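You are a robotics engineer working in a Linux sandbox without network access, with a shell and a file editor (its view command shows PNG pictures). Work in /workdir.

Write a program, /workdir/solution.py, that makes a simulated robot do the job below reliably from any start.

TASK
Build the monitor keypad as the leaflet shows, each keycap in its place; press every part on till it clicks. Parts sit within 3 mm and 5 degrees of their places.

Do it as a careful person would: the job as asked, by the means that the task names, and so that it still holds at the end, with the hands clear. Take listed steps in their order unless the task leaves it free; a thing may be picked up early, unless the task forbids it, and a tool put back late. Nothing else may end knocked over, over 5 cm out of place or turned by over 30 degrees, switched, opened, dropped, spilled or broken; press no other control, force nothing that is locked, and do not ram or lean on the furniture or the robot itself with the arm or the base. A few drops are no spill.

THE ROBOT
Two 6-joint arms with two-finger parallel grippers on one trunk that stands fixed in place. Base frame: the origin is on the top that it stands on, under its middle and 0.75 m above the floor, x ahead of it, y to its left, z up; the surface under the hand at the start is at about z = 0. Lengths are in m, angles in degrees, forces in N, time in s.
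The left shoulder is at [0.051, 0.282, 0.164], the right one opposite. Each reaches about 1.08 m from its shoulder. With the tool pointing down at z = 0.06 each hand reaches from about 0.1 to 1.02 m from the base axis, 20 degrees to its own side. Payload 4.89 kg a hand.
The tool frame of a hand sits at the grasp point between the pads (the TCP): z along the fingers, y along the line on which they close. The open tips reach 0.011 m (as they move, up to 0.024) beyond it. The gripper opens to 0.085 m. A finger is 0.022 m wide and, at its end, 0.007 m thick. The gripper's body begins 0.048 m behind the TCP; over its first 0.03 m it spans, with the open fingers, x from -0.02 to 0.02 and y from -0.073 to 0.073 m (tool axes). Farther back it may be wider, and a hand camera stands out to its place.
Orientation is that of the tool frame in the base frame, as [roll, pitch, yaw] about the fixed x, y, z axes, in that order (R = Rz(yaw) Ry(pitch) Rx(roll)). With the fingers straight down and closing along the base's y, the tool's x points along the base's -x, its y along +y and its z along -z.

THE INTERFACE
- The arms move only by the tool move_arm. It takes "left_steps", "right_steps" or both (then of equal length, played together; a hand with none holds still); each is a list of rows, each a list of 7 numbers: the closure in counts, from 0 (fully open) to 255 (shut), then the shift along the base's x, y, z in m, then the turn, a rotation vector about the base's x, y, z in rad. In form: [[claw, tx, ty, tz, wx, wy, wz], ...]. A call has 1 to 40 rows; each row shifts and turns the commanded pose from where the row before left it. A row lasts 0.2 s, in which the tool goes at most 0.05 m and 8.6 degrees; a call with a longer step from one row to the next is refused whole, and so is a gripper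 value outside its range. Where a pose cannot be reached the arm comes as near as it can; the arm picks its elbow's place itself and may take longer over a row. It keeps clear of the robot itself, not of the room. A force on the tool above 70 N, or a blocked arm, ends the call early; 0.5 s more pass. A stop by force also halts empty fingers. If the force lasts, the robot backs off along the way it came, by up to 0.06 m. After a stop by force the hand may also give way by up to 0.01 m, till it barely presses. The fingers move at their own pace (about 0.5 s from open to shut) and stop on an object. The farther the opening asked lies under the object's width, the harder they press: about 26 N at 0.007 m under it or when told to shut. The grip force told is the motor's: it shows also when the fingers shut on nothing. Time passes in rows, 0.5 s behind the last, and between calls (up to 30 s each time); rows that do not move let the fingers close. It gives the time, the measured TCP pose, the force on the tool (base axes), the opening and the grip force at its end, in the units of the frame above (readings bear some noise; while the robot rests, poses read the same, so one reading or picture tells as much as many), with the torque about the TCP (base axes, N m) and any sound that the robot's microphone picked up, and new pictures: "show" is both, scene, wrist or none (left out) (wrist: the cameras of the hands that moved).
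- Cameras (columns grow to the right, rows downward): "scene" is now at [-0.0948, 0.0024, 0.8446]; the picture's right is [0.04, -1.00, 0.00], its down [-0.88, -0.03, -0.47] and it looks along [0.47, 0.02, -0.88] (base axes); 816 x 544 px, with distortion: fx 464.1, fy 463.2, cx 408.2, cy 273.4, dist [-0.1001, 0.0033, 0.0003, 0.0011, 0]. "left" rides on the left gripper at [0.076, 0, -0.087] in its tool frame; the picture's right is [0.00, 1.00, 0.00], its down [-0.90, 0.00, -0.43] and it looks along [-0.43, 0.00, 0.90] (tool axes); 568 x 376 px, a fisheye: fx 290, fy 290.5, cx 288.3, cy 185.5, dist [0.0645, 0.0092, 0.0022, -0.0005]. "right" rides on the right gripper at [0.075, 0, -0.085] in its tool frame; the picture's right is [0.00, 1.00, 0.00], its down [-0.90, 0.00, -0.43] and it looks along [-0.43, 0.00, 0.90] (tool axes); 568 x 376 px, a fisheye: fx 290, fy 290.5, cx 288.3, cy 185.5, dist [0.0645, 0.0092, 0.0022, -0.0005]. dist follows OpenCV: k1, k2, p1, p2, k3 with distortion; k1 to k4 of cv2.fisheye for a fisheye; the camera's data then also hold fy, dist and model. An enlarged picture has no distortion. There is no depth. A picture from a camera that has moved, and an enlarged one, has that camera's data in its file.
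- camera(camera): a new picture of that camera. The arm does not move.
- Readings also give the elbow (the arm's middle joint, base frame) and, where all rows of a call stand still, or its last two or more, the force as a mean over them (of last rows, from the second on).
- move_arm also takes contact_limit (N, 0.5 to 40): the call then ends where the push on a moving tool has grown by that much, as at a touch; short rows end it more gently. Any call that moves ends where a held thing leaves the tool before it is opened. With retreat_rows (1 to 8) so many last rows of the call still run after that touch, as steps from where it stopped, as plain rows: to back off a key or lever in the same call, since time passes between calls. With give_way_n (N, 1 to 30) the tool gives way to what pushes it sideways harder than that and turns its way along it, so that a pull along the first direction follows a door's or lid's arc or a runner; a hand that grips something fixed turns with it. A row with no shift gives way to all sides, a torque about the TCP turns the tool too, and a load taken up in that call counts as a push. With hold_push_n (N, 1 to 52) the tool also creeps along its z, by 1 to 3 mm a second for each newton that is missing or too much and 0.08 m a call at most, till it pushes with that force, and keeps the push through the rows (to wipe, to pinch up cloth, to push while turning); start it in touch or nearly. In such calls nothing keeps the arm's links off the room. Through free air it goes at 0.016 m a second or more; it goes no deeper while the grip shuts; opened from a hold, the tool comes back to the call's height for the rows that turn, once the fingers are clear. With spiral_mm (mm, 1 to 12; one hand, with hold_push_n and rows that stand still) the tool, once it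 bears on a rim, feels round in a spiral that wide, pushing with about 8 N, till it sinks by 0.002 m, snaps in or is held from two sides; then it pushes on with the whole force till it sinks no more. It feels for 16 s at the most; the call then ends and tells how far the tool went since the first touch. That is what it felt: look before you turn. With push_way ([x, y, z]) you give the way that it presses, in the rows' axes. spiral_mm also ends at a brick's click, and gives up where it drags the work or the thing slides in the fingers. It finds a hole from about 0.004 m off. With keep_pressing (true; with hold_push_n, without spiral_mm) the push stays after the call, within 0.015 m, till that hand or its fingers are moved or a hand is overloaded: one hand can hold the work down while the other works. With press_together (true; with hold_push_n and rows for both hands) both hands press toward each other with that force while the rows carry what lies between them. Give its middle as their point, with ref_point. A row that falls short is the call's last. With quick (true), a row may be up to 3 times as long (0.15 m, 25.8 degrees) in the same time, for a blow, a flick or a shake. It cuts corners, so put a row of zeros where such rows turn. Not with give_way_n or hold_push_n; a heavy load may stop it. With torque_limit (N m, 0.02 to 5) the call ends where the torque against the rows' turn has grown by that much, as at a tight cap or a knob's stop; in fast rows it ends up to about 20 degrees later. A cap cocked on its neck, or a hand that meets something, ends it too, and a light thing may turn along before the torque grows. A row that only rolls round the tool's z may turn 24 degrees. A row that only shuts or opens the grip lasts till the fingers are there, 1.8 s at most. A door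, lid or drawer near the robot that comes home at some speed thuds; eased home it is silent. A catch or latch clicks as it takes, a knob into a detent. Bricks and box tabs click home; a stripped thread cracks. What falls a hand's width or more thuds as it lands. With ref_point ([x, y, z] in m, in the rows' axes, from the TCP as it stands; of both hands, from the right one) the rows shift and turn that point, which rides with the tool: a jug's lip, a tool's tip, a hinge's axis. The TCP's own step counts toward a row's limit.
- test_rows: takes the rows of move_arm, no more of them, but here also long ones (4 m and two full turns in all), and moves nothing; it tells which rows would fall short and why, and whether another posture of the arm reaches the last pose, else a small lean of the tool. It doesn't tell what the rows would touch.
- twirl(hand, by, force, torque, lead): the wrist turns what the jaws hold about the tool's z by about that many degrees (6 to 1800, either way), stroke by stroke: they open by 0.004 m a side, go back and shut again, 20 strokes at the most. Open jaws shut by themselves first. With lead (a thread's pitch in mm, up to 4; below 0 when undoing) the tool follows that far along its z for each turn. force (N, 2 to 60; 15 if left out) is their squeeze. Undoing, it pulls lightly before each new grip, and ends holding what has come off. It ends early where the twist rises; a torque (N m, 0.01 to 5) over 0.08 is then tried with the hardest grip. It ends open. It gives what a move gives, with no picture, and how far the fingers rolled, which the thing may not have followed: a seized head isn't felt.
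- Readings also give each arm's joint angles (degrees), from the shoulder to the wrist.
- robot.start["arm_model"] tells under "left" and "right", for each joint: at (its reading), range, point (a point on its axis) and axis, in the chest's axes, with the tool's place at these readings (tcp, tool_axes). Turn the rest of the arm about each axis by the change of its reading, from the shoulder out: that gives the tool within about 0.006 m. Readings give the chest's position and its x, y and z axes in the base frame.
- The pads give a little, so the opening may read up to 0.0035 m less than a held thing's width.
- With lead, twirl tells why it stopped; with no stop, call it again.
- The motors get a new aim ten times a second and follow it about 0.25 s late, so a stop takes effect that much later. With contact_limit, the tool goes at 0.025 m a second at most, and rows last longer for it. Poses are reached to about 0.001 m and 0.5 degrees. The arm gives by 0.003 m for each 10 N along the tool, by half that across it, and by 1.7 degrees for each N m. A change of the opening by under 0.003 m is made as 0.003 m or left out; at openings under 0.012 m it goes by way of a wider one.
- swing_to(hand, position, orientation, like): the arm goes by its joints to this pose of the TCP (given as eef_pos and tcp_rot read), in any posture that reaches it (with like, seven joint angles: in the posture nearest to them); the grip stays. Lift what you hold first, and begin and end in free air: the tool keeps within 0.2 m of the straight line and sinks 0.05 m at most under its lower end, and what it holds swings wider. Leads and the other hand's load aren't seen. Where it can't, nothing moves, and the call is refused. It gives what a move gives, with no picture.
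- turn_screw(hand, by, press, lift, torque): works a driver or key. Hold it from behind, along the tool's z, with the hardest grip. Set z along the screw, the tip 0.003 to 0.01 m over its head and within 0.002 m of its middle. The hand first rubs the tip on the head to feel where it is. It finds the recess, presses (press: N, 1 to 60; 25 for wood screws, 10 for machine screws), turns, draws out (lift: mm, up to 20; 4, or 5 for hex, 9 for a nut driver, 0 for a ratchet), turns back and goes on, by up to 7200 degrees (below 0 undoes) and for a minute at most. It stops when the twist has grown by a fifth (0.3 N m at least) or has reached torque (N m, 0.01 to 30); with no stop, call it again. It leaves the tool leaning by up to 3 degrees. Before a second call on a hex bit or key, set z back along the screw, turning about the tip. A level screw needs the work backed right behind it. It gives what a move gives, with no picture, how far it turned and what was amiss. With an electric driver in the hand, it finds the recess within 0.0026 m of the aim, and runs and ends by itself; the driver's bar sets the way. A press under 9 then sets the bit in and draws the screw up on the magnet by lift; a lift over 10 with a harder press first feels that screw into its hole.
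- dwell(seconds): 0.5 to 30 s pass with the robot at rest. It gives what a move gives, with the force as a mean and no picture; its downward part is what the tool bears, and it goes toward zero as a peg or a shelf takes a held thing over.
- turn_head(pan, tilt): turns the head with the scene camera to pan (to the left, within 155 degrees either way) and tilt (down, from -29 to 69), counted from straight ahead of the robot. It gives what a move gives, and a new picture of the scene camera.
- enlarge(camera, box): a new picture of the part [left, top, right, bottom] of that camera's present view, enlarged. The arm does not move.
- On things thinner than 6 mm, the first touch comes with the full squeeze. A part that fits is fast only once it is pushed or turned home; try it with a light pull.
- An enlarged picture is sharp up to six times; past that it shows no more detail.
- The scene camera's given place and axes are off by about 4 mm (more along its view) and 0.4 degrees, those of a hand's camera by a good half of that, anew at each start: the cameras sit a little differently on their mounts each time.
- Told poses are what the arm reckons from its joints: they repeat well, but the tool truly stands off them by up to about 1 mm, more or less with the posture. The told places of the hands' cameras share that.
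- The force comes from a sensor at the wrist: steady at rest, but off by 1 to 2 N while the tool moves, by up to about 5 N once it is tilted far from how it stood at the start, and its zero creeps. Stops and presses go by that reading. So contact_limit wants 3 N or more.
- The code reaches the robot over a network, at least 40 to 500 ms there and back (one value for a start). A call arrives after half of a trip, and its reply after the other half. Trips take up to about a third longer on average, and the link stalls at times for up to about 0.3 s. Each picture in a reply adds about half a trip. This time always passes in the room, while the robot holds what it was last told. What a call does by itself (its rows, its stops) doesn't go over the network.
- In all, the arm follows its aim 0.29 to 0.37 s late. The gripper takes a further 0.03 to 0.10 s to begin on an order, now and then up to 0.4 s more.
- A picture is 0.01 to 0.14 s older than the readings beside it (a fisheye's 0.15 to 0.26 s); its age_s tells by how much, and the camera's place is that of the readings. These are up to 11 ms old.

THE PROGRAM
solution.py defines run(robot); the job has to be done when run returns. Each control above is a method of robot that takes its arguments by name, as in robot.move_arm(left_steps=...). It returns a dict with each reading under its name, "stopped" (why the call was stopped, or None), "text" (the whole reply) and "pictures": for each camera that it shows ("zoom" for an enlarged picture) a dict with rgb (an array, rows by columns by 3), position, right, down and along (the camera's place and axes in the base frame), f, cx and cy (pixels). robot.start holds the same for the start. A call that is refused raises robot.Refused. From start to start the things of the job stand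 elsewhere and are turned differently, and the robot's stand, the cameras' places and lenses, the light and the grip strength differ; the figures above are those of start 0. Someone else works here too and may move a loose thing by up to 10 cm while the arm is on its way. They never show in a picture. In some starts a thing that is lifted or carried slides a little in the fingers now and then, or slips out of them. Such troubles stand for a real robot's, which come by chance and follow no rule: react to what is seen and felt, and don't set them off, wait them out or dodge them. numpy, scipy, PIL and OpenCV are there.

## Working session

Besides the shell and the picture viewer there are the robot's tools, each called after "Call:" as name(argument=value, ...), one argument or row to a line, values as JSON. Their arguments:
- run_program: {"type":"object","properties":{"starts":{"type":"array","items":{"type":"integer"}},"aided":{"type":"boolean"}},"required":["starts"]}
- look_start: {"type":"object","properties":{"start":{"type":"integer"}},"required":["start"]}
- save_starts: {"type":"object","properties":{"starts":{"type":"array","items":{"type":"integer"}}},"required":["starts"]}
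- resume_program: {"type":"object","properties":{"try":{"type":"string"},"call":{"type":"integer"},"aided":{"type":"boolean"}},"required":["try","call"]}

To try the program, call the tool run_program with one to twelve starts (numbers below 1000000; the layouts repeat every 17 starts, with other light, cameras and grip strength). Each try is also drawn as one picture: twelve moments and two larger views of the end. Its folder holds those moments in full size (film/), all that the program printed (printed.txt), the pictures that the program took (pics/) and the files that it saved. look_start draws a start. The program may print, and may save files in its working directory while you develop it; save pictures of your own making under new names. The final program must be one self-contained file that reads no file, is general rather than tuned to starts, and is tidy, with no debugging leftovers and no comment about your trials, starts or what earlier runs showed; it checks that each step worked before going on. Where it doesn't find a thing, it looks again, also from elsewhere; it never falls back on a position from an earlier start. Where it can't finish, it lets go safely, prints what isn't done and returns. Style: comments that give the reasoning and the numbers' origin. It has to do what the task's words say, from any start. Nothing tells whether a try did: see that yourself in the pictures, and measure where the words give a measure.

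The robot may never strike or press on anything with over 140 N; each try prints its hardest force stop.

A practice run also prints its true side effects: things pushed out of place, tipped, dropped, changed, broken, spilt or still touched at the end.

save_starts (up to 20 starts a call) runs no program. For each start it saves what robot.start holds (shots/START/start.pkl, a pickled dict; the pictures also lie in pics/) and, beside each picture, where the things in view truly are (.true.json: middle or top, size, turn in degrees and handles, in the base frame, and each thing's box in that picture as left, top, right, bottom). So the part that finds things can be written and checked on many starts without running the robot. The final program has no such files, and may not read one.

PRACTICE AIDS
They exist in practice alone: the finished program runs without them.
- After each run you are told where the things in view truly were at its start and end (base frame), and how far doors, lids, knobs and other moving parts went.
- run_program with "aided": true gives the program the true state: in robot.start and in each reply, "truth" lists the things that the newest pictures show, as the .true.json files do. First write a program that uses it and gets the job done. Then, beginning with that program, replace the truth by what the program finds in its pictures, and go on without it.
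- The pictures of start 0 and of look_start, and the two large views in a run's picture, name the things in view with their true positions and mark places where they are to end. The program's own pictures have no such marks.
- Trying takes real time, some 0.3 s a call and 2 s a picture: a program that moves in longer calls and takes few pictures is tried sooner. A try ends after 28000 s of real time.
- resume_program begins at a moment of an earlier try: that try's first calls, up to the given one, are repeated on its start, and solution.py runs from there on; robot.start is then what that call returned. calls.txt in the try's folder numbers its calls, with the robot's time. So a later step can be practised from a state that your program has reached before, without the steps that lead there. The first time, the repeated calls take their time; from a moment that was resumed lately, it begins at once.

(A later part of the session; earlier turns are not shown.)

```bash
cd /workdir; cat src/37_survey.py src/40_arm.py src/50_room.py
```

```text
def overhead(views, place, half, fineness):
    """The plane z = 0 of a pose as seen from straight above, pieced together from the views."""
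    axes = [np.arange(-h, h, 1 / fineness) for h in half]
    points = apply(place, np.stack(np.meshgrid(*axes, [0.0]), -1)[:, :, 0])
    picture = np.zeros(points.shape, np.float32)
    for view in views:
        pixels = np.float32(view.project(points))
        soft = cv2.GaussianBlur(view.rgb, (0, 0), 0.4 * view.scale(place[:3, 3]) / fineness)
        shown = view.inside(pixels)
        picture[shown] = cv2.remap(soft, pixels, None, cv2.INTER_LINEAR)[shown]
    return picture


def stencil(outlines, corner, size, fineness):
    """Draws (value, outline) pairs, one over the other."""
    picture = np.zeros(np.int32(np.multiply(size[::-1], fineness)), np.float32)
    for value, outline in outlines:
        cv2.fillConvexPoly(picture, np.int32((outline[:, :2] - corner) * fineness * 16), value, shift=4)
    return picture


def find_case(views):
    """The case's pose, and how well it fits, from the pattern that the case, its nest and the part
    holders make on the green board."""
    fineness, half, corner = 0.5, 500, np.array([-260, -100])
    area = pose(at=(330, 0, PLATE - 5))
    redness = log_colour(overhead(views, area, (half, half), fineness))[..., 1] - views[0].board[1]
    pattern = stencil([(0.26, s.corners[:4]) for s in NEST + [CASE]] + [(0, hole) for hole in HOLES]
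                      + [(0.45, s.corners[:4]) for s in HOLDERS], corner, (380, 190), fineness)
    found = []
    for yaw in range(-180, 180, 2):
        spin = cv2.getRotationMatrix2D((half * fineness,) * 2, yaw, 1)
        turned = cv2.warpAffine(np.clip(redness, 0, 0.5), spin, redness.shape, borderValue=0.26)
        _, score, _, at = cv2.minMaxLoc(cv2.matchTemplate(turned, pattern, cv2.TM_CCOEFF_NORMED))
        middle = np.array(at) / fineness - corner - half
        found.append((score, area @ pose(turn(Z, yaw)) @ pose(at=(*middle, 5))))
    return max(found, key=lambda f: f[0])


def colour_spots(view, level):
    """Pairs of a kind of part and a point on that level, where a small patch of its colours stands
    alone. Colour that goes on to two opposite sides belongs to an edge or to something large."""
    zoom = 0.7 / view.scale(view.on_level(view.size / 2, level))
    small = cv2.resize(view.rgb, None, fx=zoom, fy=zoom, interpolation=cv2.INTER_AREA)
    ground = np.float32(ground_density(log_colour(small) - np.float32(view.board)) > 0.25)
    in_the_open = cv2.blur(ground, (45, 45)) > 0.55
    in_the_open &= view.inside(np.indices(ground.shape)[::-1].transpose(1, 2, 0) / zoom, 8 / zoom)
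    sides = np.int32(np.round(circle(34, sides=16)))[:8]
    for kind, colours in TELLING_COLOURS.items():
        likely = np.clip(np.max(evidence(small, view.board, colours), axis=0) / SURE, 0, 1)
        share = cv2.blur(likely, (11, 11))
        beside = [np.minimum(*(ndimage.shift(share, s, order=0, mode="nearest") for s in (side, -side)))
                  for side in sides]
        alone = in_the_open & (share - 2 * np.max(beside, axis=0) > 0.07)
        smooth = cv2.GaussianBlur(share, (0, 0), 2)
        for row, column in zip(*np.nonzero(alone & (smooth == ndimage.maximum_filter(smooth, 17)))):
            yield kind, view.on_level((np.array([column, row]) + 0.5) / zoom, level)


def best_of(parts):
    """The sightings without those that are a poorer reading of the same thing."""
    kept = []
    for part in sorted(parts, key=lambda p: -p.fit):
        if part.merit > 0.04 and not any(other.near(part.middle, 14 if part.merit > 0.15 else 22)
                                         for other in kept):
            kept.append(part)
    return kept


def find_heaps(views):
    """The yellow cloth as solids that hold it: its folds rise to about 75 mm in its middle."""
    half = np.array([300, 560])
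    picture = overhead(views, pose(at=(380, 0, 0)), half, 0.5)
    yellow = np.max(evidence(picture, views[0].board, ("yellow", "gold")), axis=0) > 1.5
    labels, count = ndimage.label(ndimage.binary_opening(yellow, iterations=2))
    heaps = []
    for label in range(1, count + 1):
        points = 2.0 * np.argwhere(labels == label)[:, ::-1] - half + (380, 0)
        if len(points) > 500:
            outline = points[ConvexHull(points).vertices]
            heaps.append(Solid("cloth", (0, outline), (20, outline), (75, (outline + points.mean(0)) / 2)))
    return heaps


def align_plate(view, case, reach):
    """Shifts the case's pose till its holes and screws lie on the dark places of the picture.
    Heights are tried as well, since the camera's told place is least sure along its view."""
    def sharpened(picture):
        return picture - cv2.GaussianBlur(picture, (0, 0), 16)

    half = np.array([80, 22])
    pattern = sharpened(stencil([(-1, o) for o in HOLES + [s.corners for s in SCREWS.solids]], -half, 2 * half, 2))
    found = []
    for rise in range(-10, 9, 2):
        plane = shifted(case, rise * Z)
        picture = sharpened(np.sqrt(overhead([view], plane, half + reach, 2).mean(2)))
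        _, score, _, at = cv2.minMaxLoc(cv2.matchTemplate(picture, pattern, cv2.TM_CCOEFF_NORMED))
        found.append((score, plane @ pose(at=(*(np.array(at) / 2 - reach), 0))))
    rough = max(found, key=lambda f: f[0])[1]
    return fit_edges([view], SCREWS, rough, (2.5, 1.6, 1.0, 0.6, 0.35, 0.35), (rough, [5, 5, 5, 0.5, 0.5, 2]))


def calibrate(views, case):
    """The camera's error on its mount and the case's pose, from the screws as one hand sees them
    with its wrist turned three ways. The plate is level, and its height is known by touch."""
    matches = [match_edges(view, SCREWS, align_plate(view, case, 12)[0], 0.5) for view in views]

    def errors(x):
        out = [x[:6] * [0.1, 0.1, 0.1, 1.2, 1.2, 1.2], x[8:11] * [30, 100, 100]]
        for view, (points, normals, lines, weights) in zip(views, matches):
            view.set_mount(twist(x[:6]))
            pixels = view.project(apply(case @ twist(x[6:]), points))
            out.append(((pixels * normals).sum(1) - lines) / view.scale(case[:3, 3]) * np.sqrt(weights))
        return np.hstack(out)

    fit = least_squares(errors, np.zeros(12), loss="soft_l1", f_scale=0.15)
    return twist(fit.x[:6]), case @ twist(fit.x[6:]), np.abs(fit.fun).mean()


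# ---------------------------------------------------------------- the arms

TIP = 24.0          # the fingertips lie this far beyond the TCP at openings up to 35 mm
FULL_OPENING = 85.2
SHUT = 255
PARKED = 336.0      # over the leaflet's top, and out of the scene camera's way
STIFFNESS = 2.6     # N for each millimetre that the aim lies inside something rigid


def split(rot, centre):
    """An orientation as its yaw, within half a turn of `centre`, and its lean from straight down."""
    lean = swing(-Z, rot[:, 2])
    return centre + wrap(heading(-(lean.T @ rot)[:, 0]) - centre), rotvec(lean)


def tcp(place):
    return apply(place, -TIP * Z)


class Hand:
    """One arm. Its poses are those of the point between the fingertips."""

    def __init__(self, robot, side):
        self.robot, self.side, self.now = robot, side, robot.start
        self.sign = 1 if side == "left" else -1
        self.shoulder = np.array([51.0, 282.0 * self.sign, 164.0])
        self.lens = robot.start["pictures"][side]
        self.camera = inverse(self.pose) @ camera_pose(self.lens)
        self.mount, self.claw, self.clicks = np.eye(4), 0, 0
        self.case = self.board = self.overlook = None
        self.parking = pose(pointing_down(0), (450, 360 * self.sign, PARKED))

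    @property
    def pose(self):
        rot = Rotation.from_euler("xyz", self.now[self.side + "_tcp_rot"], degrees=True).as_matrix()
        return pose(rot, 1000 * np.array(self.now[self.side + "_eef_pos"]) + TIP * rot[:, 2])

    @property
    def width(self):
        return 1000 * self.now[self.side + "_grip_width"]

    @property
    def force(self):
        return np.array(self.now[self.side + "_wrist_force"])

    def easy_yaw(self, point):
        """The yaw at which the last joint is in the middle of its range, at that point."""
        return heading(point - self.shoulder)

    def row(self, shift=(0, 0, 0), rotation=(0, 0, 0)):
        return [self.claw] + [float(v) for v in (*np.divide(shift, 1000), *np.radians(rotation))]

    def rows(self, targets, stride=45.0, sweep=8.0):
        """Rows along straight lines through the targets. The yaw never goes the way round that
        would run the last joint into its stop."""
        here, rows = self.pose, []
        for target in targets:
            shift = tcp(target) - tcp(here)
            target = shifted(target, np.round(shift) - shift)
            ends = [np.r_[t[:3, 3], np.hstack(split(t[:3, :3], self.easy_yaw(t[:3, 3])))] for t in (here, target)]
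            way = ends[1] - ends[0]
            count = int(1 + max(np.linalg.norm(way[:3]) / stride, np.linalg.norm(way[3:]) / sweep))
            for share in np.arange(1, count + 1) / count:
                at = ends[0] + share * way
                there = pose(twist(np.r_[0, 0, 0, at[4:]])[:3, :3] @ pointing_down(at[3]), at[:3])
                shift = tcp(there) - tcp(here)
                rows.append(self.row(shift, rotvec(there[:3, :3] @ here[:3, :3].T)))
                here = there
        return rows

    def reaches(self, *targets):
        reply = self.robot.test_rows(**{self.side + "_steps": self.rows(targets, 150, 30)[:40]})
        return "every row is in reach" in reply["text"]

    def play(self, rows, settle=0, **options):
        """Plays the rows and `settle` still ones; tells whether they ran to their end."""
        rows = rows + [self.row()] * settle
        for first in range(0, len(rows), 40):
            self.now = self.robot.move_arm(**{self.side + "_steps": rows[first:first + 40]}, **options)
            self.clicks += "snap" in (self.now.get("heard") or "")
            if self.now["stopped"]:
                return False
        return True

    def go(self, *targets, stride=45.0, settle=2, **options):
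        return self.play(self.rows(targets, stride), settle, **options)

    def step(self, shift, rotation=(0, 0, 0)):
        return self.play([self.row(shift, rotation)], 2)

    def feel_down(self, force, lowest, zero=None):
        """Goes down a millimetre at a time till it meets that force or a click, or would pass the
        lowest height. Gives the force met."""
        zero, clicks = self.force[2] if zero is None else zero, self.clicks
        while self.force[2] - zero < force and self.clicks == clicks and self.pose[2, 3] > lowest:
            if not self.step(-Z):
                break
        return self.force[2] - zero

    def rock(self):
        """Frees a part that is caught on a lead-in: under load it slides only the way that leads down."""
        clicks = self.clicks
        for way in (X, -X, Y, -Y):
            height = self.pose[2, 3]
            self.step(way)
            if self.clicks > clicks or self.pose[2, 3] < height - 0.7:
                return
            self.step(-way)

    def draw_back(self, height, zero):
        """Rises to that height, unless something holds the hand down."""
        for _ in range(int(np.ceil((height - self.pose[2, 3]) / 2))):
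            self.step(2 * Z)
            if self.force[2] < zero - 2.5:
                self.step(-2 * Z)
                return False
        return True

    def ease_off(self, zero):
        """Takes back the part of the aim that only went into bending the arm."""
        for _ in range(3):
            if self.force[2] - zero > 2:
                self.step(np.ceil((self.force[2] - zero - 1) / STIFFNESS) * Z)

    def touch(self, lowest):
        """Feels for the surface below, and ends resting on it without force. Gives its height."""
        zero = self.force[2]
        self.feel_down(2, lowest)
        height = self.pose[2, 3]
        self.ease_off(zero)
        return height

    def home_in(self, target, point, heights):
        """Comes down over the target through the given heights. The motors' aim moves on a grid of
        1 mm, so a lean of a degree or so about the TCP does the rest for that point of the hand."""
        lever = target[:3, :3] @ (point + TIP * Z)
        for count, height in enumerate(heights):
            wanted = tcp(target) + height * Z - tcp(self.pose)
            shift = np.round(wanted)
            if count and np.abs(wanted[:2]).max() < 0.75:
                shift[:2] = 0
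            rot = swing(lever, lever + (wanted - shift) * [1, 1, 0]) @ target[:3, :3]
            self.step(shift, rotvec(rot @ self.pose[:3, :3].T))

    @staticmethod
    def counts(width):
        return round(SHUT * (1 - width / FULL_OPENING))

    def set_opening(self, width):
        self.claw = self.counts(width)
        self.play([], 1)

    def look(self, point, span):
        """An enlarged picture that shows about `span` mm around the point."""
        x, y, z = apply(inverse(self.pose @ self.camera), point)
        off_axis = np.arctan2(np.hypot(x, y), z)
        bent = off_axis * (1 + sum(k * off_axis ** (2 * i + 2) for i, k in enumerate(self.lens["dist"])))
        pixel = self.lens["f"] * bent * unit([x, y]) + [self.lens["cx"], self.lens["cy"]]
        size = np.array(self.lens["rgb"].shape[1::-1])
        half = self.lens["f"] * np.arctan2(span / 2, np.linalg.norm([x, y, z])) * size / size[0]
        pixel = np.clip(pixel, half, size - half)
        reply = self.robot.enlarge(camera=self.side, box=[int(v) for v in (*(pixel - half), *(pixel + half))])
        view = View(reply["pictures"]["zoom"], self.mount, self.pose @ self.camera)
        view.board = self.board
        return view


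# ---------------------------------------------------------------- keeping clear, and choosing grips

# A hand may lean about its closing line from 25 degrees with the camera low to 45 with it high.
LEANS = (-25, -12, 0, 15, 30, 45)
ROOMY = 0.6  # the crowding at a quarter of the wanted gap


@functools.lru_cache
def hand_points(opening):
    """Points on the fingers, their links, the body, the camera and the wrist, in the frame of the fingertips."""
    points = []
    for height in (0, 3, 6, 9, 13, 17, 24, 32, 42, 60, 80):
        half = np.interp(height, (6, 20, 42), (11, 13, 20))
        back = np.interp(height, (3, 6, 42), (7.5, 14, 48))
        points += [(x, side * (opening / 2 + y), -height) for side in (-1, 1)
                   for x in np.linspace(-half, half, 7) for y in np.linspace(0, back, 3)]
    points += [(x, y, -height) for height in (100, 150) for x in (-40, 0, 40) for y in (-60, 0, 60)]
    points += [(x, y, -height) for height in (100, 145) for x in (60, 100) for y in (-25, 25)]
    points += [(x, y, -height) for height in (210, 270, 330) for x, y in circle(125, sides=8)]
    return np.array(points)


class Room:
    """Where the fixed things stand, and where the parts were last seen."""

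    def __init__(self, case):
        self.case, self.heaps, self.loose, self.mounted = case, [], [], []

    def levels(self, point, reach=0.0):
        """The heights of the surfaces under a point or within reach of it, the highest first."""
        x, y, _ = apply(inverse(self.case), point)
        tops = [s.levels[1] for s in [TABLE, BOARD, CASE] + NEST + HOLDERS
                if s.distance(np.array([x, y, np.mean(s.levels)])) < reach]
        return self.case[2, 3] + np.array(sorted(tops, reverse=True))

    def fixed_parts(self):
        return [Part(step.kind, self.case @ step.seat) for step in self.mounted]

    def settled(self, part, views):
        """The part's pose, given that it rests on something, and mostly upright. That is surer
        than the depth and tilt that a picture gives."""
        shape, rot = part.shape, part.place[:3, :3]
        upright = part.tilt < 7
        if upright:
            rot = swing(rot[:, 2], Z) @ rot
        below = ((shape.corners - shape.middle) @ rot[2]).min()
        heights = self.levels(part.middle, 12) - below
        height = heights[np.abs(heights - part.middle[2]).argmin()]
        if abs(height - part.middle[2]) > 4:
            height = part.middle[2]
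        middle = np.mean([view.on_level(view.project(part.middle), height) for view in views], axis=0)
        place = pose(rot, middle - rot @ shape.middle)
        if upright:
            place, _ = fit_edges(views, shape, place, prior=(place, [5, 5, 0.05, 0.02, 0.02, 5]))
        return place

    def obstacles(self, but=None):
        """Rows of: body, pose, the gap wanted, and its weight. Board and table are sunk by most
        of that gap, as the tips go down nearly to them; the cloth gives way."""
        found = [(s, self.case, 4, 1) for s in [CASE, box("steel", (9, 9, 12), (SHAFT, 0, 0))] + NEST + HOLDERS]
        found += [(floor, shifted(self.case, -3.5 * Z), 4, 1) for floor in (BOARD, TABLE)]
        found += [(s, self.case, 16, 1) for s in [LEAFLET] + SURROUNDINGS]
        found += [(heap, pose(), 20, 0.15) for heap in self.heaps]
        return found + [(p.shape, p.place, 4, 1) for p in self.loose + self.fixed_parts() if p is not but]

    def crowding(self, grips, but=None):
        """For each grip, 0 where all wanted gaps are kept and 1 or more at a touch.
        Nothing overhangs, so the way straight down to a free pose is free as well."""
        points = np.array([apply(grip.place, hand_points(grip.opening)) for grip in grips])
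        total = np.zeros(len(grips))
        for body, place, gap, weight in self.obstacles(but):
            local = apply(inverse(place), points)
            close = ((local > body.corners.min(0) - gap) & (local < body.corners.max(0) + gap)).all(-1)
            distance = np.full(close.shape, float(gap))
            distance[close] = np.minimum(body.distance(local[close]), gap)
            total += weight * (1 - distance.min(1) / gap) ** 2
        return total

    def free_spot(self, wish):
        """An open place on the board, near the wished one."""
        spots = apply(self.case, [(x, y, BOARD_TOP + 5) for x in range(-280, 281, 10) for y in range(-120, 81, 10)])
        gaps = np.min([body.distance(apply(inverse(place), spots))
                       for body, place, *_ in self.obstacles() if body not in (BOARD, TABLE)], axis=0)
        return spots[np.argmax(np.minimum(gaps, 45) - 0.08 * np.linalg.norm(spots - wish, axis=1))] - 5 * Z

    def beside(self, solid, point):
        """How far the point lies outside the solid, seen from above."""
        x, y, _ = apply(inverse(self.case), point)
        return max(solid.distance(np.array([x, y, np.mean(solid.levels)])), 0)

    def back_from_leaflet(self, place):
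        """The pose, drawn back to where the camera can swing round without meeting the leaflet."""
        beyond = apply(inverse(self.case), place[:3, 3])[1] - 100
        return shifted(place, -max(beyond, 0) * self.case[:3, 1])

    def is_mounted(self, part):
        """Whether this is a sighting of a mounted part. Only a keycap is told surely enough to be
        believed on top of one."""
        return any(f.near(part.middle, 12) and (f.kind == part.kind or part.kind not in CAPS or part.merit < 0.15)
                   for f in self.fixed_parts())

    def sight(self, view):
        """The parts that a view shows, but for the leaflet's drawings and those that are mounted."""
        back, found = inverse(self.case), []
        for kind, point in colour_spots(view, PLATE + BOARD_TOP + 7):
            if point[0] < 80 or LEAFLET.hides(apply(back, [point]), apply(back, view.eye))[0]:
                continue
            level = self.levels(point)[0]
            point = view.on_level(view.project(point), level + 7)
            found.append(recognise([view], kind, point, 8, level, 2, 1.2, 20))
        return [part for part in best_of(found) if not self.is_mounted(part)]

    def in_wells(self, view):
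        """Switches that have fallen into a well, where their colour merges with their neighbours'.
        An empty well fits a switch by 0.2 or less, a taken one by 0.6 or more."""
        found = [recognise([view], "switch", apply(self.case, (step.x, 0, 6)), 6, self.case[2, 3] - 2.5, 4, 1.6, 15)
                 for step in SWITCH_STEPS if step not in self.mounted]
        return [Part("switch", part.place) for part in found if part.fit > 0.45 and not self.is_mounted(part)]

    def note(self, parts):
        """Takes in fresh sightings in place of the older ones of the same things."""
        self.loose = best_of(parts) + [old for old in self.loose if not any(
            new.near(old.middle, 20 if new.kind == old.kind else 10) for new in parts)]


class Grip:
    """A pose of the fingertips, the opening to come down with, and the lean to set down with."""

    def __init__(self, place, opening, cost=0.0, lean=None):
        self.place, self.opening, self.cost, self.lean = place, opening, cost, lean


def mounting_grips(part, offset):
    """Square grips from above on a part that stands upright, `offset` along the pads from its middle."""
    if part.tilt > 1:
        return
    width, _, tips = GRIPS[part.kind]
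    count = min(part.shape.symmetry, 12)
    for k in range(count):
        rot = part.place[:3, :3] @ pointing_down(360 * k / count)
        yield Grip(pose(rot, part.place[:3, 3] + tips * Z + offset * rot[:, 0]), max(width + 4, 22))


def shifting_grips(part, floor):
    """Grips for moving a part that is hemmed in or has fallen over. Changing the lean between
    taking and setting down turns it toward upright; from 25 degrees it drops onto its foot.
    A turn that leaves it low is preferred, since from on end it would fall back."""
    up, corners = part.place[:3, 2], apply(part.place, part.shape.corners)
    centre = apply(part.place, GRIPS[part.kind][1] * Z)
    faces = [np.cross(up, Z) + 1e-6 * X] if part.kind == "knob" else [part.place[:3, 0], part.place[:3, 1]]
    yaws = [heading(f) + quarter for f in faces for quarter in (-90, 90)]
    yaws += list(range(0, 360, 15)) if part.tilt < 30 else []
    for yaw, lean, offset in itertools.product(yaws, LEANS, (0, -4, 4, -7, 7, -10, 10)):
        rot = pointing_down(yaw) @ turn(Y, lean)
        line = rot[:, 1]
        askew = min(min(angle(f, line), angle(f, -line)) for f in faces)
        askew *= part.kind != "knob" or part.tilt > 30
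        tilt = np.degrees(np.arctan2(np.cross(up, Z) @ line, up[2]))
        wanted = tilt if part.kind == "display" else tilt - np.clip(tilt, -10, 10)
        last_lean = np.clip(lean + wanted, LEANS[0], LEANS[-1]) if abs(tilt) > 3 else lean
        spin = turn(line, last_lean - lean)
        # The tips go as far past the middle of the gripped faces as the floor allows, both times.
        depth = 4.0
        for now, below in ((rot, max(corners[:, 2].min(), floor) - centre[2]), (spin @ rot, ((corners - centre) @ spin[2]).min())):
            room = -below - 0.6 + offset * now[2, 0] - 11 * abs(now[2, 0])
            depth = min(depth, room / -now[2, 2])
        if depth < -0.7:
            continue
        span = (corners - centre) @ line
        left_over = angle(spin @ up, Z)
        cost = (max(left_over - (0 if part.kind == "display" else 15), 0) / 40 + askew / 30
                + (abs(lean) + abs(last_lean)) / 200 + abs(offset) / 30 - depth / 20
                + np.ptp(corners @ spin[2]) / 30)
        at = centre + offset * rot[:, 0] + depth * rot[:, 2] + line * (span.min() + span.max()) / 2
        yield Grip(pose(rot, at), 2 * np.ceil(np.ptp(span) / 2 + 2.5), cost, last_lean)
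```

```bash
cd /workdir; cat src/60_job.py
```

```text
# ---------------------------------------------------------------- the job

LOOKING, CARRYING = 85.0, 60.0  # heights of the fingertips; the finished keypad is 43 mm high
UPRIGHT_IN_HAND = pointing_down(0)
SEEN = 0.06                     # the least merit of a part seen from close by; true ones have 0.12 to 0.45
DEPTH_BIAS = 0.7                # parts of known height look this much higher, as their edges bloom


class Setback(Exception):
    """Something that calls for another look and another attempt."""


class Job:
    def __init__(self, robot):
        self.robot, self.hands = robot, [Hand(robot, side) for side in ("left", "right")]
        self.room = None
        self.hand = None        # the hand that is out over the board; the other one is parked
        self.carried = None     # the part in it, with its pose in the hand's frame
        self.scene_error = np.zeros(3)
        self.stale = False      # whether something has moved since the last survey
        self.misses = []        # sightings that a closer look did not bear out
        self.blocked = []       # grips that have failed
        self.setbacks = 0       # failed attempts at the present step
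        self.done = []

    # ------------------------------------------------------------ moving about

    def way(self, target, height):
        ends = [shifted(p, max(height - p[2, 3], 0) * Z) for p in (self.hand.pose, target)]
        return [ends[0], *map(self.room.back_from_leaflet, ends), ends[1], target]

    def travel(self, target, height=LOOKING):
        if not self.hand.go(*self.way(target, height)):
            raise Setback("stopped on the way: " + self.hand.now["stopped"])
        if np.linalg.norm(self.hand.pose[:3, 3] - target[:3, 3]) > 4:
            raise Setback("the arm fell short")

    def use(self, hand):
        """Parks the hand that is out, unless it is this one."""
        if self.hand not in (None, hand):
            self.travel(self.hand.parking)
        self.hand = hand
        if hand is not None and hand.case is not None:
            self.room.case = hand.case

    # ------------------------------------------------------------ finding things

    def scene_views(self, pan=0):
        """Six enlarged pictures that together show the work top."""
        self.use(None)
        lens = self.robot.turn_head(pan=pan, tilt=62)["pictures"]["scene"]
        size, views = np.array(lens["rgb"].shape[1::-1]), []
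        for point in itertools.product((480, 220), (290, 0, -290), (10,)):
            x, y, z = apply(inverse(camera_pose(lens)), point)
            flat = np.array([x, y]) / z
            pixel = lens["f"] * flat * (1 + lens["dist"][0] * flat @ flat) + [lens["cx"], lens["cy"]]
            pixel = np.clip(pixel, size / 8, size * 7 / 8)
            zoom = self.robot.enlarge(camera="scene", box=[int(v) for v in (*(pixel - size / 8), *(pixel + size / 8))])
            picture = zoom["pictures"]["zoom"]
            views.append(View(picture, told=shifted(camera_pose(picture), -self.scene_error)))
        board = board_colour(np.vstack([view.rgb for view in views]))
        if board is None:
            raise Setback("the board is not in sight")
        for view in views:
            view.board = board
        return views

    def survey(self, views):
        self.room.heaps, self.room.loose = find_heaps(views), []
        self.room.note([part for view in views for part in self.room.sight(view)])
        self.stale = False

    def sweep(self, kind):
        """Looks over the top with the hands, also into the corners that the shoulders hide."""
        for hand in self.hands:
            self.use(hand)
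            for x, y in ((330, 230), (330, 60)):
                above = pose(pointing_down(-90 * hand.sign), (x, y * hand.sign, 170))
                hand.claw = 0
                if hand.reaches(*self.way(above, LOOKING)):
                    self.travel(above)
                    for dx, dy in itertools.product((-170, 0, 170), (-30, 90)):
                        self.room.note(self.room.sight(hand.look(above[:3, 3] + (dx, dy * hand.sign, -160), 230)))
            if self.best_sighting(kind)[0] > 0.15:
                return

    def best_sighting(self, kind):
        """The surest part of that kind, with its rank. One that lies on the case is in the way, and goes first."""
        def rank(part):
            doubts = sum(miss.kind == kind and miss.near(part.middle, 15) for miss in self.misses)
            urgency = 4 if self.room.beside(CASE, part.middle) < 22 else 1
            return part.merit * urgency * 0.3 ** (doubts + self.room.beside(BOARD, part.middle) / 100)

        return max([(0, None)] + [(rank(p), p) for p in self.room.loose if p.kind == kind], key=lambda t: t[0])

    def look_again(self):
        """A new survey. What has fallen onto the case shows badly from the head, so a hand looks there."""
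        self.use(self.hand or self.hands[0])
        self.hand.claw = 0
        self.travel(self.hand.overlook)
        view = self.hand.look(self.room.case[:3, 3], 200)
        on_case = self.room.sight(view) + self.room.in_wells(view)
        self.survey(self.scene_views())
        self.room.note(on_case)

    def seek(self, kind):
        if self.stale or self.best_sighting(kind)[0] < 0.04:
            self.look_again()
        if self.best_sighting(kind)[0] < 0.04:
            self.sweep(kind)
        part = self.best_sighting(kind)[1]
        if part is None:
            raise Setback("it is nowhere in sight")
        return part

    def set_up(self, pan):
        """Finds the case and the parts, and brings each hand, its camera and the case into one frame."""
        views = self.scene_views(pan)
        score, rough = find_case(views)
        if score < 0.55:
            raise Setback("the case is not in sight")
        self.room = Room(rough)
        for hand in self.hands[::-1]:
            self.use(hand)
            self.calibrate_hand()
        error = (rough[:3, 3] - self.room.case[:3, 3]) * (1, 1, 0)
        self.scene_error = self.scene_error + error
        for view in views:
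            view.told = shifted(view.told, -error)
            view.set_mount(np.eye(4))
        self.survey(views)

    def calibrate_hand(self):
        hand, views = self.hand, []
        case, hand.mount, hand.claw = self.room.case, np.eye(4), SHUT * 2 // 3
        across = heading(case[:3, 0]) + 90
        across = hand.easy_yaw(case[:3, 3]) + wrap(across - hand.easy_yaw(case[:3, 3]), 180)
        for yaw in (across, across + 90 * hand.sign, across - 90 * hand.sign):
            rot = pointing_down(yaw)
            self.travel(pose(rot, case[:3, 3] + 51 * Z - 20 * rot[:, 0]), CARRYING)
            views.append(hand.look(case[:3, 3], 230))
            if len(views) == 1:
                hand.overlook = shifted(hand.pose, 10 * Z)
                seen, _ = align_plate(views[0], case, 24)
                middle = views[0].on_level(views[0].project(seen[:3, 3]), case[2, 3])
                case = pose(turn(Z, heading(seen[:3, 0])), middle)
        hand.claw = SHUT
        self.travel(pose(rot, apply(case, (SLOT + 5, 0, 6))), CARRYING)
        case[2, 3] = hand.touch(case[2, 3] - 6)
        hand.go(shifted(hand.pose, 30 * Z))
        hand.mount, case, error = calibrate(views, case)
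        if error > 0.35 or abs(case[2, 3] - PLATE) > 4:
            raise Setback("the case does not look as it should")
        hand.case = self.room.case = case
        hand.board = board_colour(views[0].rgb)

    # ------------------------------------------------------------ taking a part

    def lookouts(self, part):
        """Takes out a hand that can reach the part, and gives one or two poses to see it from.
        Close to a shoulder only a hand that leans in from the far side gets down."""
        side = part.middle[1] + (100 * self.hand.sign if self.hand else 0)
        for hand, lean in itertools.product(self.hands if side > 0 else self.hands[::-1], (0, 30, 45)):
            self.use(hand)
            found = []
            # After a setback it looks from other sides than before.
            for yaw in np.roll((0, -70, 70, -35, 35, -105, 105), -self.setbacks):
                rot = pointing_down(hand.easy_yaw(part.middle) + yaw) @ turn(Y, lean)
                low = pose(rot, (*part.middle[:2], 10))
                above = shifted(low, (10 - LOOKING) / -rot[2, 2] * rot[:, 2])
                if self.room.crowding([Grip(above, 86)])[0] < ROOMY and hand.reaches(*self.way(above, LOOKING), low):
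                    found.append(above)
                if len(found) == 2:
                    break
            if found:
                return found
        self.misses.append(part)
        raise Setback("it lies out of reach")

    def look_at(self, part):
        """Finds the part and its neighbours anew from close by."""
        views = []
        for above in self.lookouts(part):
            self.hand.claw = 0
            self.travel(above)
            views.append(self.hand.look(part.middle, 130))
        self.room.loose.remove(part)
        around = best_of([other for view in views for other in self.room.sight(view)])
        self.room.note(around)
        near = next((p for p in around if p.kind == part.kind and p.merit > 0.1 and p.near(part.middle, 25)), part).middle
        found = recognise(views, part.kind, near, 12, self.room.levels(near)[0])
        rivals = [p for p in around if p.kind != found.kind and p.fit > found.fit + 0.15 and p.near(found.middle, 10)]
        if found.merit < SEEN or rivals or self.room.is_mounted(found):
            self.misses.append(part)
            self.stale = True
            raise Setback("it is not where it was seen")
        found.place = self.room.settled(found, views)
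        self.room.note([found])
        return found, views

    def first_in_reach(self, grips, part, most, height=LOOKING):
        """The best of the grips that the arm reaches, if its crowding is below `most`."""
        hand, costs = self.hand, []
        for grip, crowding in zip(grips, self.room.crowding(grips, part) if grips else ()):
            twisted = abs(wrap(split(grip.place[:3, :3], 0)[0] - hand.easy_yaw(part.middle)))
            tried = sum(np.allclose(grip.place, other, atol=4) and angle(grip.place[:3, 1], other[:3, 1]) < 10
                        for other in self.blocked)
            if crowding + tried < most and twisted < 160:
                costs.append((grip.cost + 2 * crowding + tried + (twisted / 250) ** 2, grip))
        too_far = []
        for _, grip in sorted(costs, key=lambda c: c[0]):
            if not any(np.allclose(grip.place[:3, :3], other, atol=0.1) for other in too_far):
                if hand.reaches(*self.way(grip.place, height)):
                    return grip
                too_far.append(grip.place[:3, :3])
        return None

    def take(self, part, grip, views):
        hand, shape = self.hand, part.shape
        hand.claw = hand.counts(grip.opening)
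        self.travel(shifted(grip.place, 25 * Z))
        view = hand.look(part.middle, 60)
        place, edges = fit_edges(views + [view], shape, part.place, (2.0, 1.4, 1.0, 0.6, 0.4),
                                 (part.place, [4, 4, 4, 6, 6, 6]))
        closer = Part(part.kind, place, Patch(view, shape, part.middle, 4, 2.0).agreement(place), edges)
        # Glare may spoil the colours from here; then the edges alone have to do.
        if closer.merit < 0.04 and edges < 0.5:
            self.blocked.append(grip.place)
            self.stale = True
            raise Setback("it has moved")
        closer.place = self.room.settled(closer, [view])
        spin = turn(Z, rotvec(closer.place[:3, :3] @ part.place[:3, :3].T)[2])
        target = pose(spin, closer.middle) @ shifted(grip.place, -part.middle)
        zero = hand.force[2]
        if not hand.go(shifted(target, 6 * Z), stride=3, contact_limit=4):
            self.blocked.append(grip.place)
            raise Setback("the fingers met something")
        hand.home_in(target, np.zeros(3), (4, 2, 0))
        hand.ease_off(zero + 2)
        hand.set_opening(0)
        self.room.loose.remove(part)
        held = inverse(hand.pose) @ closer.place
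        if hand.width < 8 or grip.lean is None and abs(hand.width - GRIPS[part.kind][0]) > 1.8:
            hand.set_opening(grip.opening)
            self.stale = True
            raise Setback("the fingers did not get it")
        if self.room.beside(CASE, part.middle) == 0 and not hand.draw_back(hand.pose[2, 3] + 6, zero):
            hand.set_opening(grip.opening)
            self.blocked.append(grip.place)
            self.stale = True
            raise Setback("it is caught in the case")
        self.carried = Part(part.kind, held if grip.lean is not None else pose(UPRIGHT_IN_HAND, held[:3, 3] * (1, 0, 1)))
        hand.go(shifted(hand.pose, 20 * Z), stride=15, settle=0)

    def set_down(self, lean=0):
        """Puts the carried part on an open place of the board."""
        hand, part = self.hand, self.carried
        opening, grips = 2 * np.ceil(hand.width / 2 + 4), []
        spot = self.room.free_spot(np.array([320, 130 * hand.sign, 0]))
        for yaw in hand.easy_yaw(spot) + np.arange(-150, 151, 30):
            rot = pointing_down(yaw) @ turn(Y, lean)
            points = np.vstack([apply(part.place, part.shape.corners), hand_points(opening)]) @ rot.T
            at = np.r_[(spot - rot @ part.middle)[:2], spot[2] - points[:, 2].min()]
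            grips.append(Grip(pose(rot, at), opening))
        grip = self.first_in_reach(grips, Part(part.kind, pose(at=spot)), 1.0, CARRYING)
        if grip is None:
            raise Setback("there is no place to set it down")
        self.travel(shifted(grip.place, 9 * Z), CARRYING)
        zero = hand.force[2]
        hand.feel_down(1.5, grip.place[2, 3] + 0.3)
        hand.ease_off(zero)
        self.release(opening)
        self.room.note([Part(part.kind, pose(at=spot))])

    def release(self, opening):
        self.hand.set_opening(opening)
        self.carried = None
        self.hand.go(shifted(self.hand.pose, 18 * Z), stride=10)

    def fetch(self, step):
        """Takes a part so that it can be mounted, first moving it into the open or upright if need be."""
        for _ in range(5):
            part, views = self.look_at(self.seek(step.kind))
            grip = (self.first_in_reach(list(mounting_grips(part, step.offset)), part, ROOMY)
                    or self.first_in_reach(list(shifting_grips(part, self.room.levels(part.middle)[0])), part, 1.5))
            if grip is None:
                raise Setback("no grip on it is in reach")
            self.take(part, grip, views)
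            if grip.lean is None:
                return
            self.set_down(grip.lean)
        raise Setback("it does not come to stand upright")

    # ------------------------------------------------------------ mounting it

    def look_in_hand(self):
        """Finds how the part sits between the pads: it may have rolled as they shut, or slid since."""
        hand, part, fits = self.hand, self.carried, []
        if hand.width < 8:
            raise Setback("it slipped out of the fingers")
        view = hand.look(apply(hand.pose, part.middle), 52)
        for slides, pitches in (((0, -1.5, 1.5), (0,)), ((-3, 0, 3, 5, 7), (-12, 0, 12))):
            for slide, pitch, roll in itertools.product(slides, pitches, (0, -8, 8)):
                guess = (hand.pose @ pose(at=part.middle) @ twist([0, 0, slide, roll, pitch, 0])
                         @ shifted(part.place, -part.middle))
                fits.append(fit_edges([view], part.shape, guess, (1.6, 1.0, 0.6, 0.5), (guess, [2, 2, 1.5, 5, 5, 5])))
            place, edges = max(fits, key=lambda f: f[1])
            if edges > 0.55:
                break
        # Depth is what a picture tells worst. So the part is put where its line of sight comes nearest
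        # to where it was gripped, unless the picture disagrees by more than its error. A part that
        # rolls between the pads climbs them, by about its width times the angle.
        rolled = angle(place[:3, 1], hand.pose[:3, 1]) - angle(part.place[:3, 1], Y)
        known = apply(hand.pose, part.middle) + np.radians(max(rolled, 0)) * hand.width * Z
        middle = apply(place, part.shape.middle)
        ray = unit(middle - view.eye)
        if abs(middle[2] - DEPTH_BIAS - known[2]) > 1.8:
            known = middle + DEPTH_BIAS / -ray[2] * ray
        place = shifted(place, (known - middle) @ ray * ray)
        place, _ = fit_edges([view], part.shape, place, (0.6, 0.5), (place, [2, 2, 0.02, 5, 5, 5]))
        part.place = inverse(hand.pose) @ place
        roll, pitch, _ = rotvec(part.place[:3, :3] @ UPRIGHT_IN_HAND.T)
        if edges < 0.4 or abs(roll) > 13 or abs(pitch) > 15:
            raise Setback("it sits badly in the fingers")
        # A pitch of a few degrees is within the picture's error, and the part rights itself from it.
        return pose(twist([0, 0, 0, roll, pitch - np.clip(pitch, -3, 3), 0])[:3, :3] @ UPRIGHT_IN_HAND, part.place[:3, 3])

    def look_at_case(self, end):
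        """The case has a millimetre of play in its nest, so its screws are found anew each time."""
        hand = self.hand
        view = hand.look(apply(hand.case, (75 * end, 0, 0)), 70)
        case, edges = fit_edges([view], SCREWS, hand.case, (2.5, 1.6, 1.0, 0.6, 0.4, 0.4),
                                (hand.case, [3, 3, 0.2, 0.05, 0.05, 0.5]))
        if edges > 0.6:
            hand.case = self.room.case = case

    def press(self, step, home, zero):
        """Pushes the carried part toward the hand's height `home`, and eases off again. Tells whether
        it is in far enough to be let go. A keycap is only set on its stem."""
        hand, clicks = self.hand, self.hand.clicks
        # The parts click at 12 to 16 N.
        gentle, firm, lowest, inside = (4, 8, 2.6, 2.8) if step.on else (17, 22, -2, 2.0)
        hand.feel_down(gentle, home - 2, zero)
        if hand.clicks == clicks and hand.pose[2, 3] > home + inside:
            hand.rock()
        if hand.clicks == clicks:
            hand.feel_down(firm, home + lowest, zero)
        deepest = hand.pose[2, 3]
        hand.ease_off(zero)
        return hand.clicks > clicks or deepest < home + inside

    def push_in(self, step):
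        """Brings the carried part into its place, and lets go of it."""
        hand = self.hand
        ready = hand.case @ shifted(step.seat, (step.travel + 10) * Z) @ inverse(self.carried.place)
        self.travel(shifted(ready, 16 * Z), CARRYING)
        if not hand.go(ready, stride=4, contact_limit=4):
            self.stale = True
            raise Setback("its place is not free" if hand.width > 8 else "it slipped out of the fingers")
        # Where a rim stops it, the picture's error is the likely cause: mostly along the pads.
        for aside in ((0, 0), (0.7, 0), (-0.7, 0), (0, 0.6), (0, -0.6)):
            held = self.look_in_hand()
            self.look_at_case(step.end)
            home = hand.case @ step.seat @ pose(at=(*aside, 0)) @ inverse(held)
            mouth = shifted(home, step.travel * Z)
            hand.go(shifted(mouth, 8 * Z))
            zero = hand.force[2]
            hand.home_in(mouth, held[:3, 3], (6, 4, 2))
            # The case is loose in its nest, and would come up with a part that is fast in it.
            if self.press(step, home[2, 3], zero) or not hand.draw_back(mouth[2, 3] + 9, zero):
                self.release(hand.width + 6)
                return
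        raise Setback("it does not go in")

    def tap_home(self, step):
        """Clicks a part home with the shut fingertips. A switch gives way to about the same force
        as a keycap needs, and would sink under a slow push; a short stroke clicks the cap first."""
        hand = self.hand
        top = hand.case @ pose(step.seat[:3, :3] @ UPRIGHT_IN_HAND, (step.x + abs(step.offset), 0, step.top))
        hand.set_opening(0)
        hand.go(shifted(top, 7 * Z))
        clicks, height = hand.clicks, hand.touch(top[2, 3] - 5)
        for stroke in (13, 14, 16) if step.on else (10, 11, 12, 13, 15):
            if hand.clicks > clicks or height < top[2, 3] - 4:
                break
            hand.play([hand.row(-stroke * Z), hand.row((stroke + 2) * Z)], 2)
            height = hand.touch(top[2, 3] - 5)
        hand.go(shifted(top, 12 * Z), stride=10)
        hand.set_opening(30)
        return height - top[2, 3]

    def inspect(self, step):
        """The part at its place as the picture shows it."""
        hand, shape = self.hand, SHAPES[step.kind]
        seat = hand.case @ step.seat
        view = hand.look(apply(seat, shape.middle), 60)
        place, edges = max((fit_edges([view], shape, guess, (1.6, 1.0, 0.6, 0.5), (guess, [0.7, 0.7, 3, 4, 4, 3]))
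                            for guess in (shifted(seat, rise * Z) for rise in (0, -2, 2, 4))), key=lambda f: f[1])
        return Part(step.kind, place, Patch(view, shape, apply(seat, shape.middle), 6, 2.0).agreement(place), edges)

    def mount(self, step):
        self.fetch(step)
        clicks = self.hand.clicks
        self.push_in(step)
        if self.hand.clicks == clicks:
            self.tap_home(step)
        part = self.inspect(step)
        if self.hand.clicks == clicks or part.merit < SEEN:
            self.stale = True
            raise Setback("it did not click into its place")
        self.room.mounted.append(step)
        off = inverse(self.hand.case @ step.seat) @ part.place
        # A part that has clicked is left alone, as it does not come out again.
        if np.linalg.norm(off[:3, 3]) > 3 or part.tilt > 5:
            print(f"{step}: it has clicked, but sits {np.linalg.norm(off[:3, 3]):.1f} mm and {part.tilt:.0f} degrees off")
        else:
            self.done.append(step)

    def recover(self):
        """Ends a failed attempt with nothing in the hand."""
        hand = self.hand
        if self.carried and hand.width > 8:
            with contextlib.suppress(Setback, self.robot.Refused):
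                self.set_down()
        if self.carried and hand.width > 8:
            hand.go(shifted(hand.pose, -80 * Z), stride=3, contact_limit=3)
            hand.set_opening(hand.width + 8)
        if self.carried:
            self.carried, self.stale = None, True
        if hand:
            hand.go(shifted(hand.pose, 25 * Z), stride=15, settle=0)

    def attempt(self, name, action, arguments):
        """Tries the action with one argument after the other till it works."""
        for self.setbacks, argument in enumerate(arguments):
            try:
                action(argument)
                return True
            except (Setback, self.robot.Refused) as setback:
                print(f"{name}: {setback}")
                self.recover()
        return False

    def build(self):
        for hand in self.hands:
            hand.go(shifted(hand.pose, (PARKED - hand.pose[2, 3]) * Z), hand.parking)
        if not self.attempt("case", self.set_up, (0, 8, -8)):
            return
        for step in STEPS:
            if step.on is None or step.on in self.room.mounted:
                self.attempt(step, self.mount, [step] * 10)


def run(robot):
    job = Job(robot)
    try:
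        job.build()
    finally:
        job.attempt("parking", job.use, [None] * 2)
    left = [str(step) for step in STEPS if step not in job.done]
    print("Not done: " + ", ".join(left) if left else "The keypad is built.")
```

```bash
cd /workdir; cat dev/hook.py dev/stress.py dev/stress2.py dev/t5.py dev/showlog.py
```

```text
# ---- development only
import pickle, time as _time, traceback
np.set_printoptions(precision=1, suppress=True, linewidth=200)
LOG=[]; OUT=[]; _print=print
def log(*a): OUT.append(' '.join(str(x) for x in a))
def print(*a): log('!!',*a); _print(*a)
def keep(tag,v,items=()):
    LOG.append((tag,dict(rgb=cv2.imencode('.jpg',v.rgb.astype(np.uint8),[cv2.IMWRITE_JPEG_QUALITY,96,cv2.IMWRITE_JPEG_SAMPLING_FACTOR,cv2.IMWRITE_JPEG_SAMPLING_FACTOR_444])[1],told=v.told,pose=v.pose,f=v.f,c=v.centre,board=getattr(v,'board',None)),items))
def hook(cls,name,after=None,before=None):
    f=getattr(cls,name)
    def g(self,*a,**k):
        if before: before(self,*a,**k)
        r=f(self,*a,**k)
        if after: after(self,r,*a,**k)
        return r
    setattr(cls,name,g)
S={'calls':0,'trace':None}
def _look(h,v,*a): S['view']=v; keep('look',v,[])
hook(Hand,'look',_look)
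def _play(h,r,*a,**k):
    S['calls']+=1
    if h.now['stopped']: log('   STOP',h.now['stopped'],h.pose[:3,3],h.force,'w %.1f'%h.width)
    if h.now.get('heard') and h.now['heard']!='snap': log('   HEARD',h.now['heard'])
    if S['trace'] is not None: S['trace'].append((h.pose[2,3],h.force[2],h.now.get('heard'),h.force@h.pose[:3,:3]))
hook(Hand,'play',_play)
def tag(t,items): LOG[-1]=(t,LOG[-1][1],items)
def pd(p): return '%s %s tilt %.0f fit %.2f merit %.2f'%(p.kind,p.middle,angle(p.place[:3,2],Z),p.fit,p.merit)
def _sv(j,r,views):
    for v in views: keep('tile',v,[])
    log('survey t=%.0f'%j.hands[0].now['time_s'],' '.join('%s(%.0f,%.0f)%.2f'%(p.kind[:2],*p.middle[:2],p.merit) for p in j.room.loose),'heaps',len(j.room.heaps))
hook(Job,'survey',_sv)
_cal=calibrate
def calibrate(v,c):
    r=_cal(v,c); log('calib',r[0][:3,3],rotvec(r[0][:3,:3]),r[1][:3,3],'%.1f err %.2f'%(heading(r[1][:3,0]),r[2])); return r
hook(Job,'mount',before=lambda j,s: log('==',s,'picture',len(LOG)))
def _la(j,r,p): tag('wide',[(r[0].kind,r[0].place)]); log('  ',j.hand.side,'sees',pd(r[0]),'off',r[0].middle[:2]-p.middle[:2])
hook(Job,'look_at',_la)
_settled=Room.settled
def settled(room,part,view):
    r=_settled(room,part,view); S['settle']=(part.fit,part.merit,apply(r,part.shape.middle)-part.middle,angle(part.place[:3,2],Z)); tag('close',[(part.kind,r)]); return r
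Room.settled=settled
def _tk0(j,p,g,v):
    if g.lean is not None: log('   shifting grip: yaw %.0f lean %.0f -> %.0f cost %.2f crowd %.2f open %d'%(split(g.place[:3,:3],0)[0],np.degrees(np.arcsin(g.place[2,0])),g.lean,g.cost,j.room.crowding([g],p)[0],g.opening))
    S['crowd']=j.room.crowding([g],p)[0]
hook(Job,'take',lambda j,r,p,g,v: log('   took w %.1f crowd %.2f held'%(j.hand.width,S['crowd']),j.carried.place[:3,3],'close fit %.2f %.2f settle %s tilt %.1f'%S['settle']),_tk0)
hook(Job,'set_down',lambda j,r,*a: log('   set down at',j.hand.pose[:3,3]))
_fe=fit_edges
def fit_edges(*a,**k):
    r=_fe(*a,**k); S['best']=max(S.get('best',0),r[1]); return r
_lih=Job.look_in_hand
def look_in_hand(j):
    S['best']=0; before=j.carried.place[:3,3].copy()
    try: return _lih(j)
    finally:
        p=j.carried
        if j.hand.width>8: tag('hand',[(p.kind,j.hand.pose@p.place)])
        log('   in hand d',p.place[:3,3]-before,'rot',rotvec(p.place[:3,:3]@UPRIGHT_IN_HAND.T),'edges %.2f w %.1f'%(S['best'],j.hand.width))
Job.look_in_hand=look_in_hand
def tr(ref): 
    t=S['trace']; S['trace']=None; l0=t[1][3] if len(t)>1 else 0; return ' '.join('%.1f:%.0f%s'%(z-ref,f,'*' if h else '')+('(%.0f,%.0f)'%tuple((l-l0)[:2]) if np.abs((l-l0)[:2]).max()>1.5 else '') for z,f,h,l in t if f>1.5 or h)
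hook(Hand,'rock',lambda h,r: S['trace'].append((h.pose[2,3],99,None,S['trace'][1][3])),lambda h: S['trace'].append((h.pose[2,3],88,None,S['trace'][1][3])))
hook(Job,'look_again',lambda j,r: log('   after the look at the case:',' '.join('%s(%.0f,%.0f,%.0f)%.2f'%(p.kind[:2],*p.middle,p.merit) for p in j.room.loose if j.room.beside(CASE,p.middle)<30)))
def _pi0(j,s): S['trace']=[]
def _pi1(j,r,s): log('   push',tr(j.hand.case[2,3]+s.seat[2,3]+S['heldz']))
hook(Job,'look_at_case',lambda j,r,e: S.update(heldz=j.carried.place[2,3]))
_pin=Job.push_in
def _push_in(j,s):
    _pi0(j,s)
    try: return _pin(j,s)
    finally:
        if 'heldz' in S: _pi1(j,None,s)
        S['trace']=None
Job.push_in=_push_in
hook(Job,'tap_home',lambda j,r,s: log('   tap -> %.1f'%r,tr(j.hand.case[2,3]+s.top)),_pi0)
def _in(j,p,s):
    tag('after',[(p.kind,p.place)]); d=inverse(j.hand.case@s.seat)@p.place; log('   inspect',d[:3,3],rotvec(d[:3,:3]),'fit %.2f merit %.2f'%(p.fit,p.merit))
hook(Job,'inspect',_in)
_run=run
def run(robot):
    t0=_time.process_time()
    try: _run(robot)
    finally:
        _print('cpu %.0f s'%(_time.process_time()-t0))
        pickle.dump(LOG,open('log.pkl','wb')); open('log.txt','w').write('\n'.join(OUT)+'\n')

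# ---- stress: let parts fall on the way, to get them in every attitude
import random
_push=Job.push_in; DROPPED=set()
def push_in(j,step):
    if str(step) not in DROPPED and (step.kind!='switch' or step.x in WELLS[1:3]):
        DROPPED.add(str(step)); h=j.hand
        rnd=random.Random(str(step)+str(j.robot.start['left_eef_pos'])+SEED)
        spot=j.room.free_spot(np.array([rnd.uniform(250,420),h.sign*rnd.uniform(60,200),0]))
        for _ in range(20):
            rot=pointing_down(h.easy_yaw(spot)+rnd.uniform(-40,40))@turn(X,rnd.uniform(-45,45))@turn(Y,rnd.uniform(-20,45))
            p=pose(rot,(*spot[:2],rnd.uniform(55,75)))
            if h.reaches(*j.way(p,LOOKING)) and j.room.crowding([Grip(p,40)])[0]<0.1: break
        j.travel(p); h.set_opening(45); h.play([],3); h.go(shifted(h.pose,30*Z)); h.set_opening(0)
        raise Setback('dropped on purpose')
    return _push(j,step)
Job.push_in=push_in
SEED='a'

# ---- stress: let parts fall over the case, and aim off
import random
_push=Job.push_in; DROPPED=set()
def push_in(j,step):
    if str(step) not in DROPPED and (step.kind!='switch' or step.x in WELLS[0:3]):
        DROPPED.add(str(step)); h=j.hand
        rnd=random.Random(str(step)+str(j.robot.start['left_eef_pos'])+SEED)
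        ready=h.case@shifted(step.seat,(step.travel+10)*Z)@inverse(j.carried.place)
        s=rnd.choice((1,4,12))
        p=shifted(ready,(rnd.uniform(-s,s),rnd.uniform(-s,s),rnd.uniform(0,10)+(10 if s>4 else 0)))
        j.travel(p,CARRYING); h.set_opening(30); h.play([],3); h.go(shifted(h.pose,30*Z)); h.set_opening(0)
        log('   dropped at spread',s)
        raise Setback('dropped on purpose')
    return _push(j,step)
Job.push_in=push_in
SEED='a'
import sys,re,time; sys.path.insert(0,'/workdir/dev')
from vis import *
g=loadsrc('59'); globals().update(g)
def mkview(p):
    rgb=cv2.imdecode(p['rgb'],1); t=p['told']
    v=View(dict(rgb=rgb,right=t[:3,0],down=t[:3,1],along=t[:3,2],position=t[:3,3]/1000,f=p['f'],cx=p['c'][0],cy=p['c'][1]))
    v.set_mount(inverse(v.told)@p['pose']); v.board=p['board']; return v
np.set_printoptions(precision=1,suppress=True)
CASES=[('031_start1',22,(326,-33,32)),('031_start1',31,(325,-32,31)),('031_start1',142,(326,-68,31)),('031_start5',60,(327,29,29)),('031_start7',38,(376,-25,29)),('031_start7',62,(376,-24,29))]
ims=[]
for run,i,near in CASES:
    L=pickle.load(open('runs/'+run+'/log.pkl','rb')); near=np.array(near,float)
    vs=[mkview(L[k][1]) for k in (i,i+1)]
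    t0=time.process_time(); p=recognise(vs,'switch',near,7,23.,tries=14,step=15,rolls=22.5); print(time.process_time()-t0)
    print(run,i,p.middle,'merit %.2f fit %.2f tilt %.0f'%(p.merit,p.fit,p.tilt),'agree',[round(Patch(v,p.shape,p.middle,4,2.0).agreement(p.place),2) for v in vs])
    for v in vs: ims+=[draw(g,v,[],(near,22),330),draw(g,v,[(p.shape,p.place)],(near,22),330)]
sheet(ims,4)
import sys; sys.path.insert(0,'/workdir/dev')
from vis import *
g=loadsrc('39'); globals().update(g)
def mkview(p):
    rgb=cv2.imdecode(p['rgb'],1); t=p['told']
    v=View(dict(rgb=rgb,right=t[:3,0],down=t[:3,1],along=t[:3,2],position=t[:3,3]/1000,f=p['f'],cx=p['c'][0],cy=p['c'][1]))
    v.set_mount(inverse(v.told)@p['pose']); return v
WELLS=[-22+19.1*k for k in range(4)]
SH=dict(SHAPES); SH['case']=Shape([mark('dark',0.1,circle(4.0,(x,y),16)) for x in(-75,75) for y in(-17,17)]+[mark('dark',0,rectangle(16.1,at=(x,0))) for x in WELLS]+[mark('dark',0,rectangle(12,4.4,(-56,0)))])
if __name__=='__main__':
    L=pickle.load(open(sys.argv[1]+'/log.pkl','rb')); size=int(sys.argv[2]); cols=int(sys.argv[3]); sel=sys.argv[4:]
    ims=[]
    for i,(tag,p,items) in enumerate(L):
        if tag in sel or str(i) in sel:
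            v=mkview(p); im=draw(g,v,[(SH[k],T) for k,T in items],None,size); cv2.putText(im,f'{i} {tag}',(3,14),0,.5,(0,255,255),1); ims.append(im)
    sheet(ims,cols)
```

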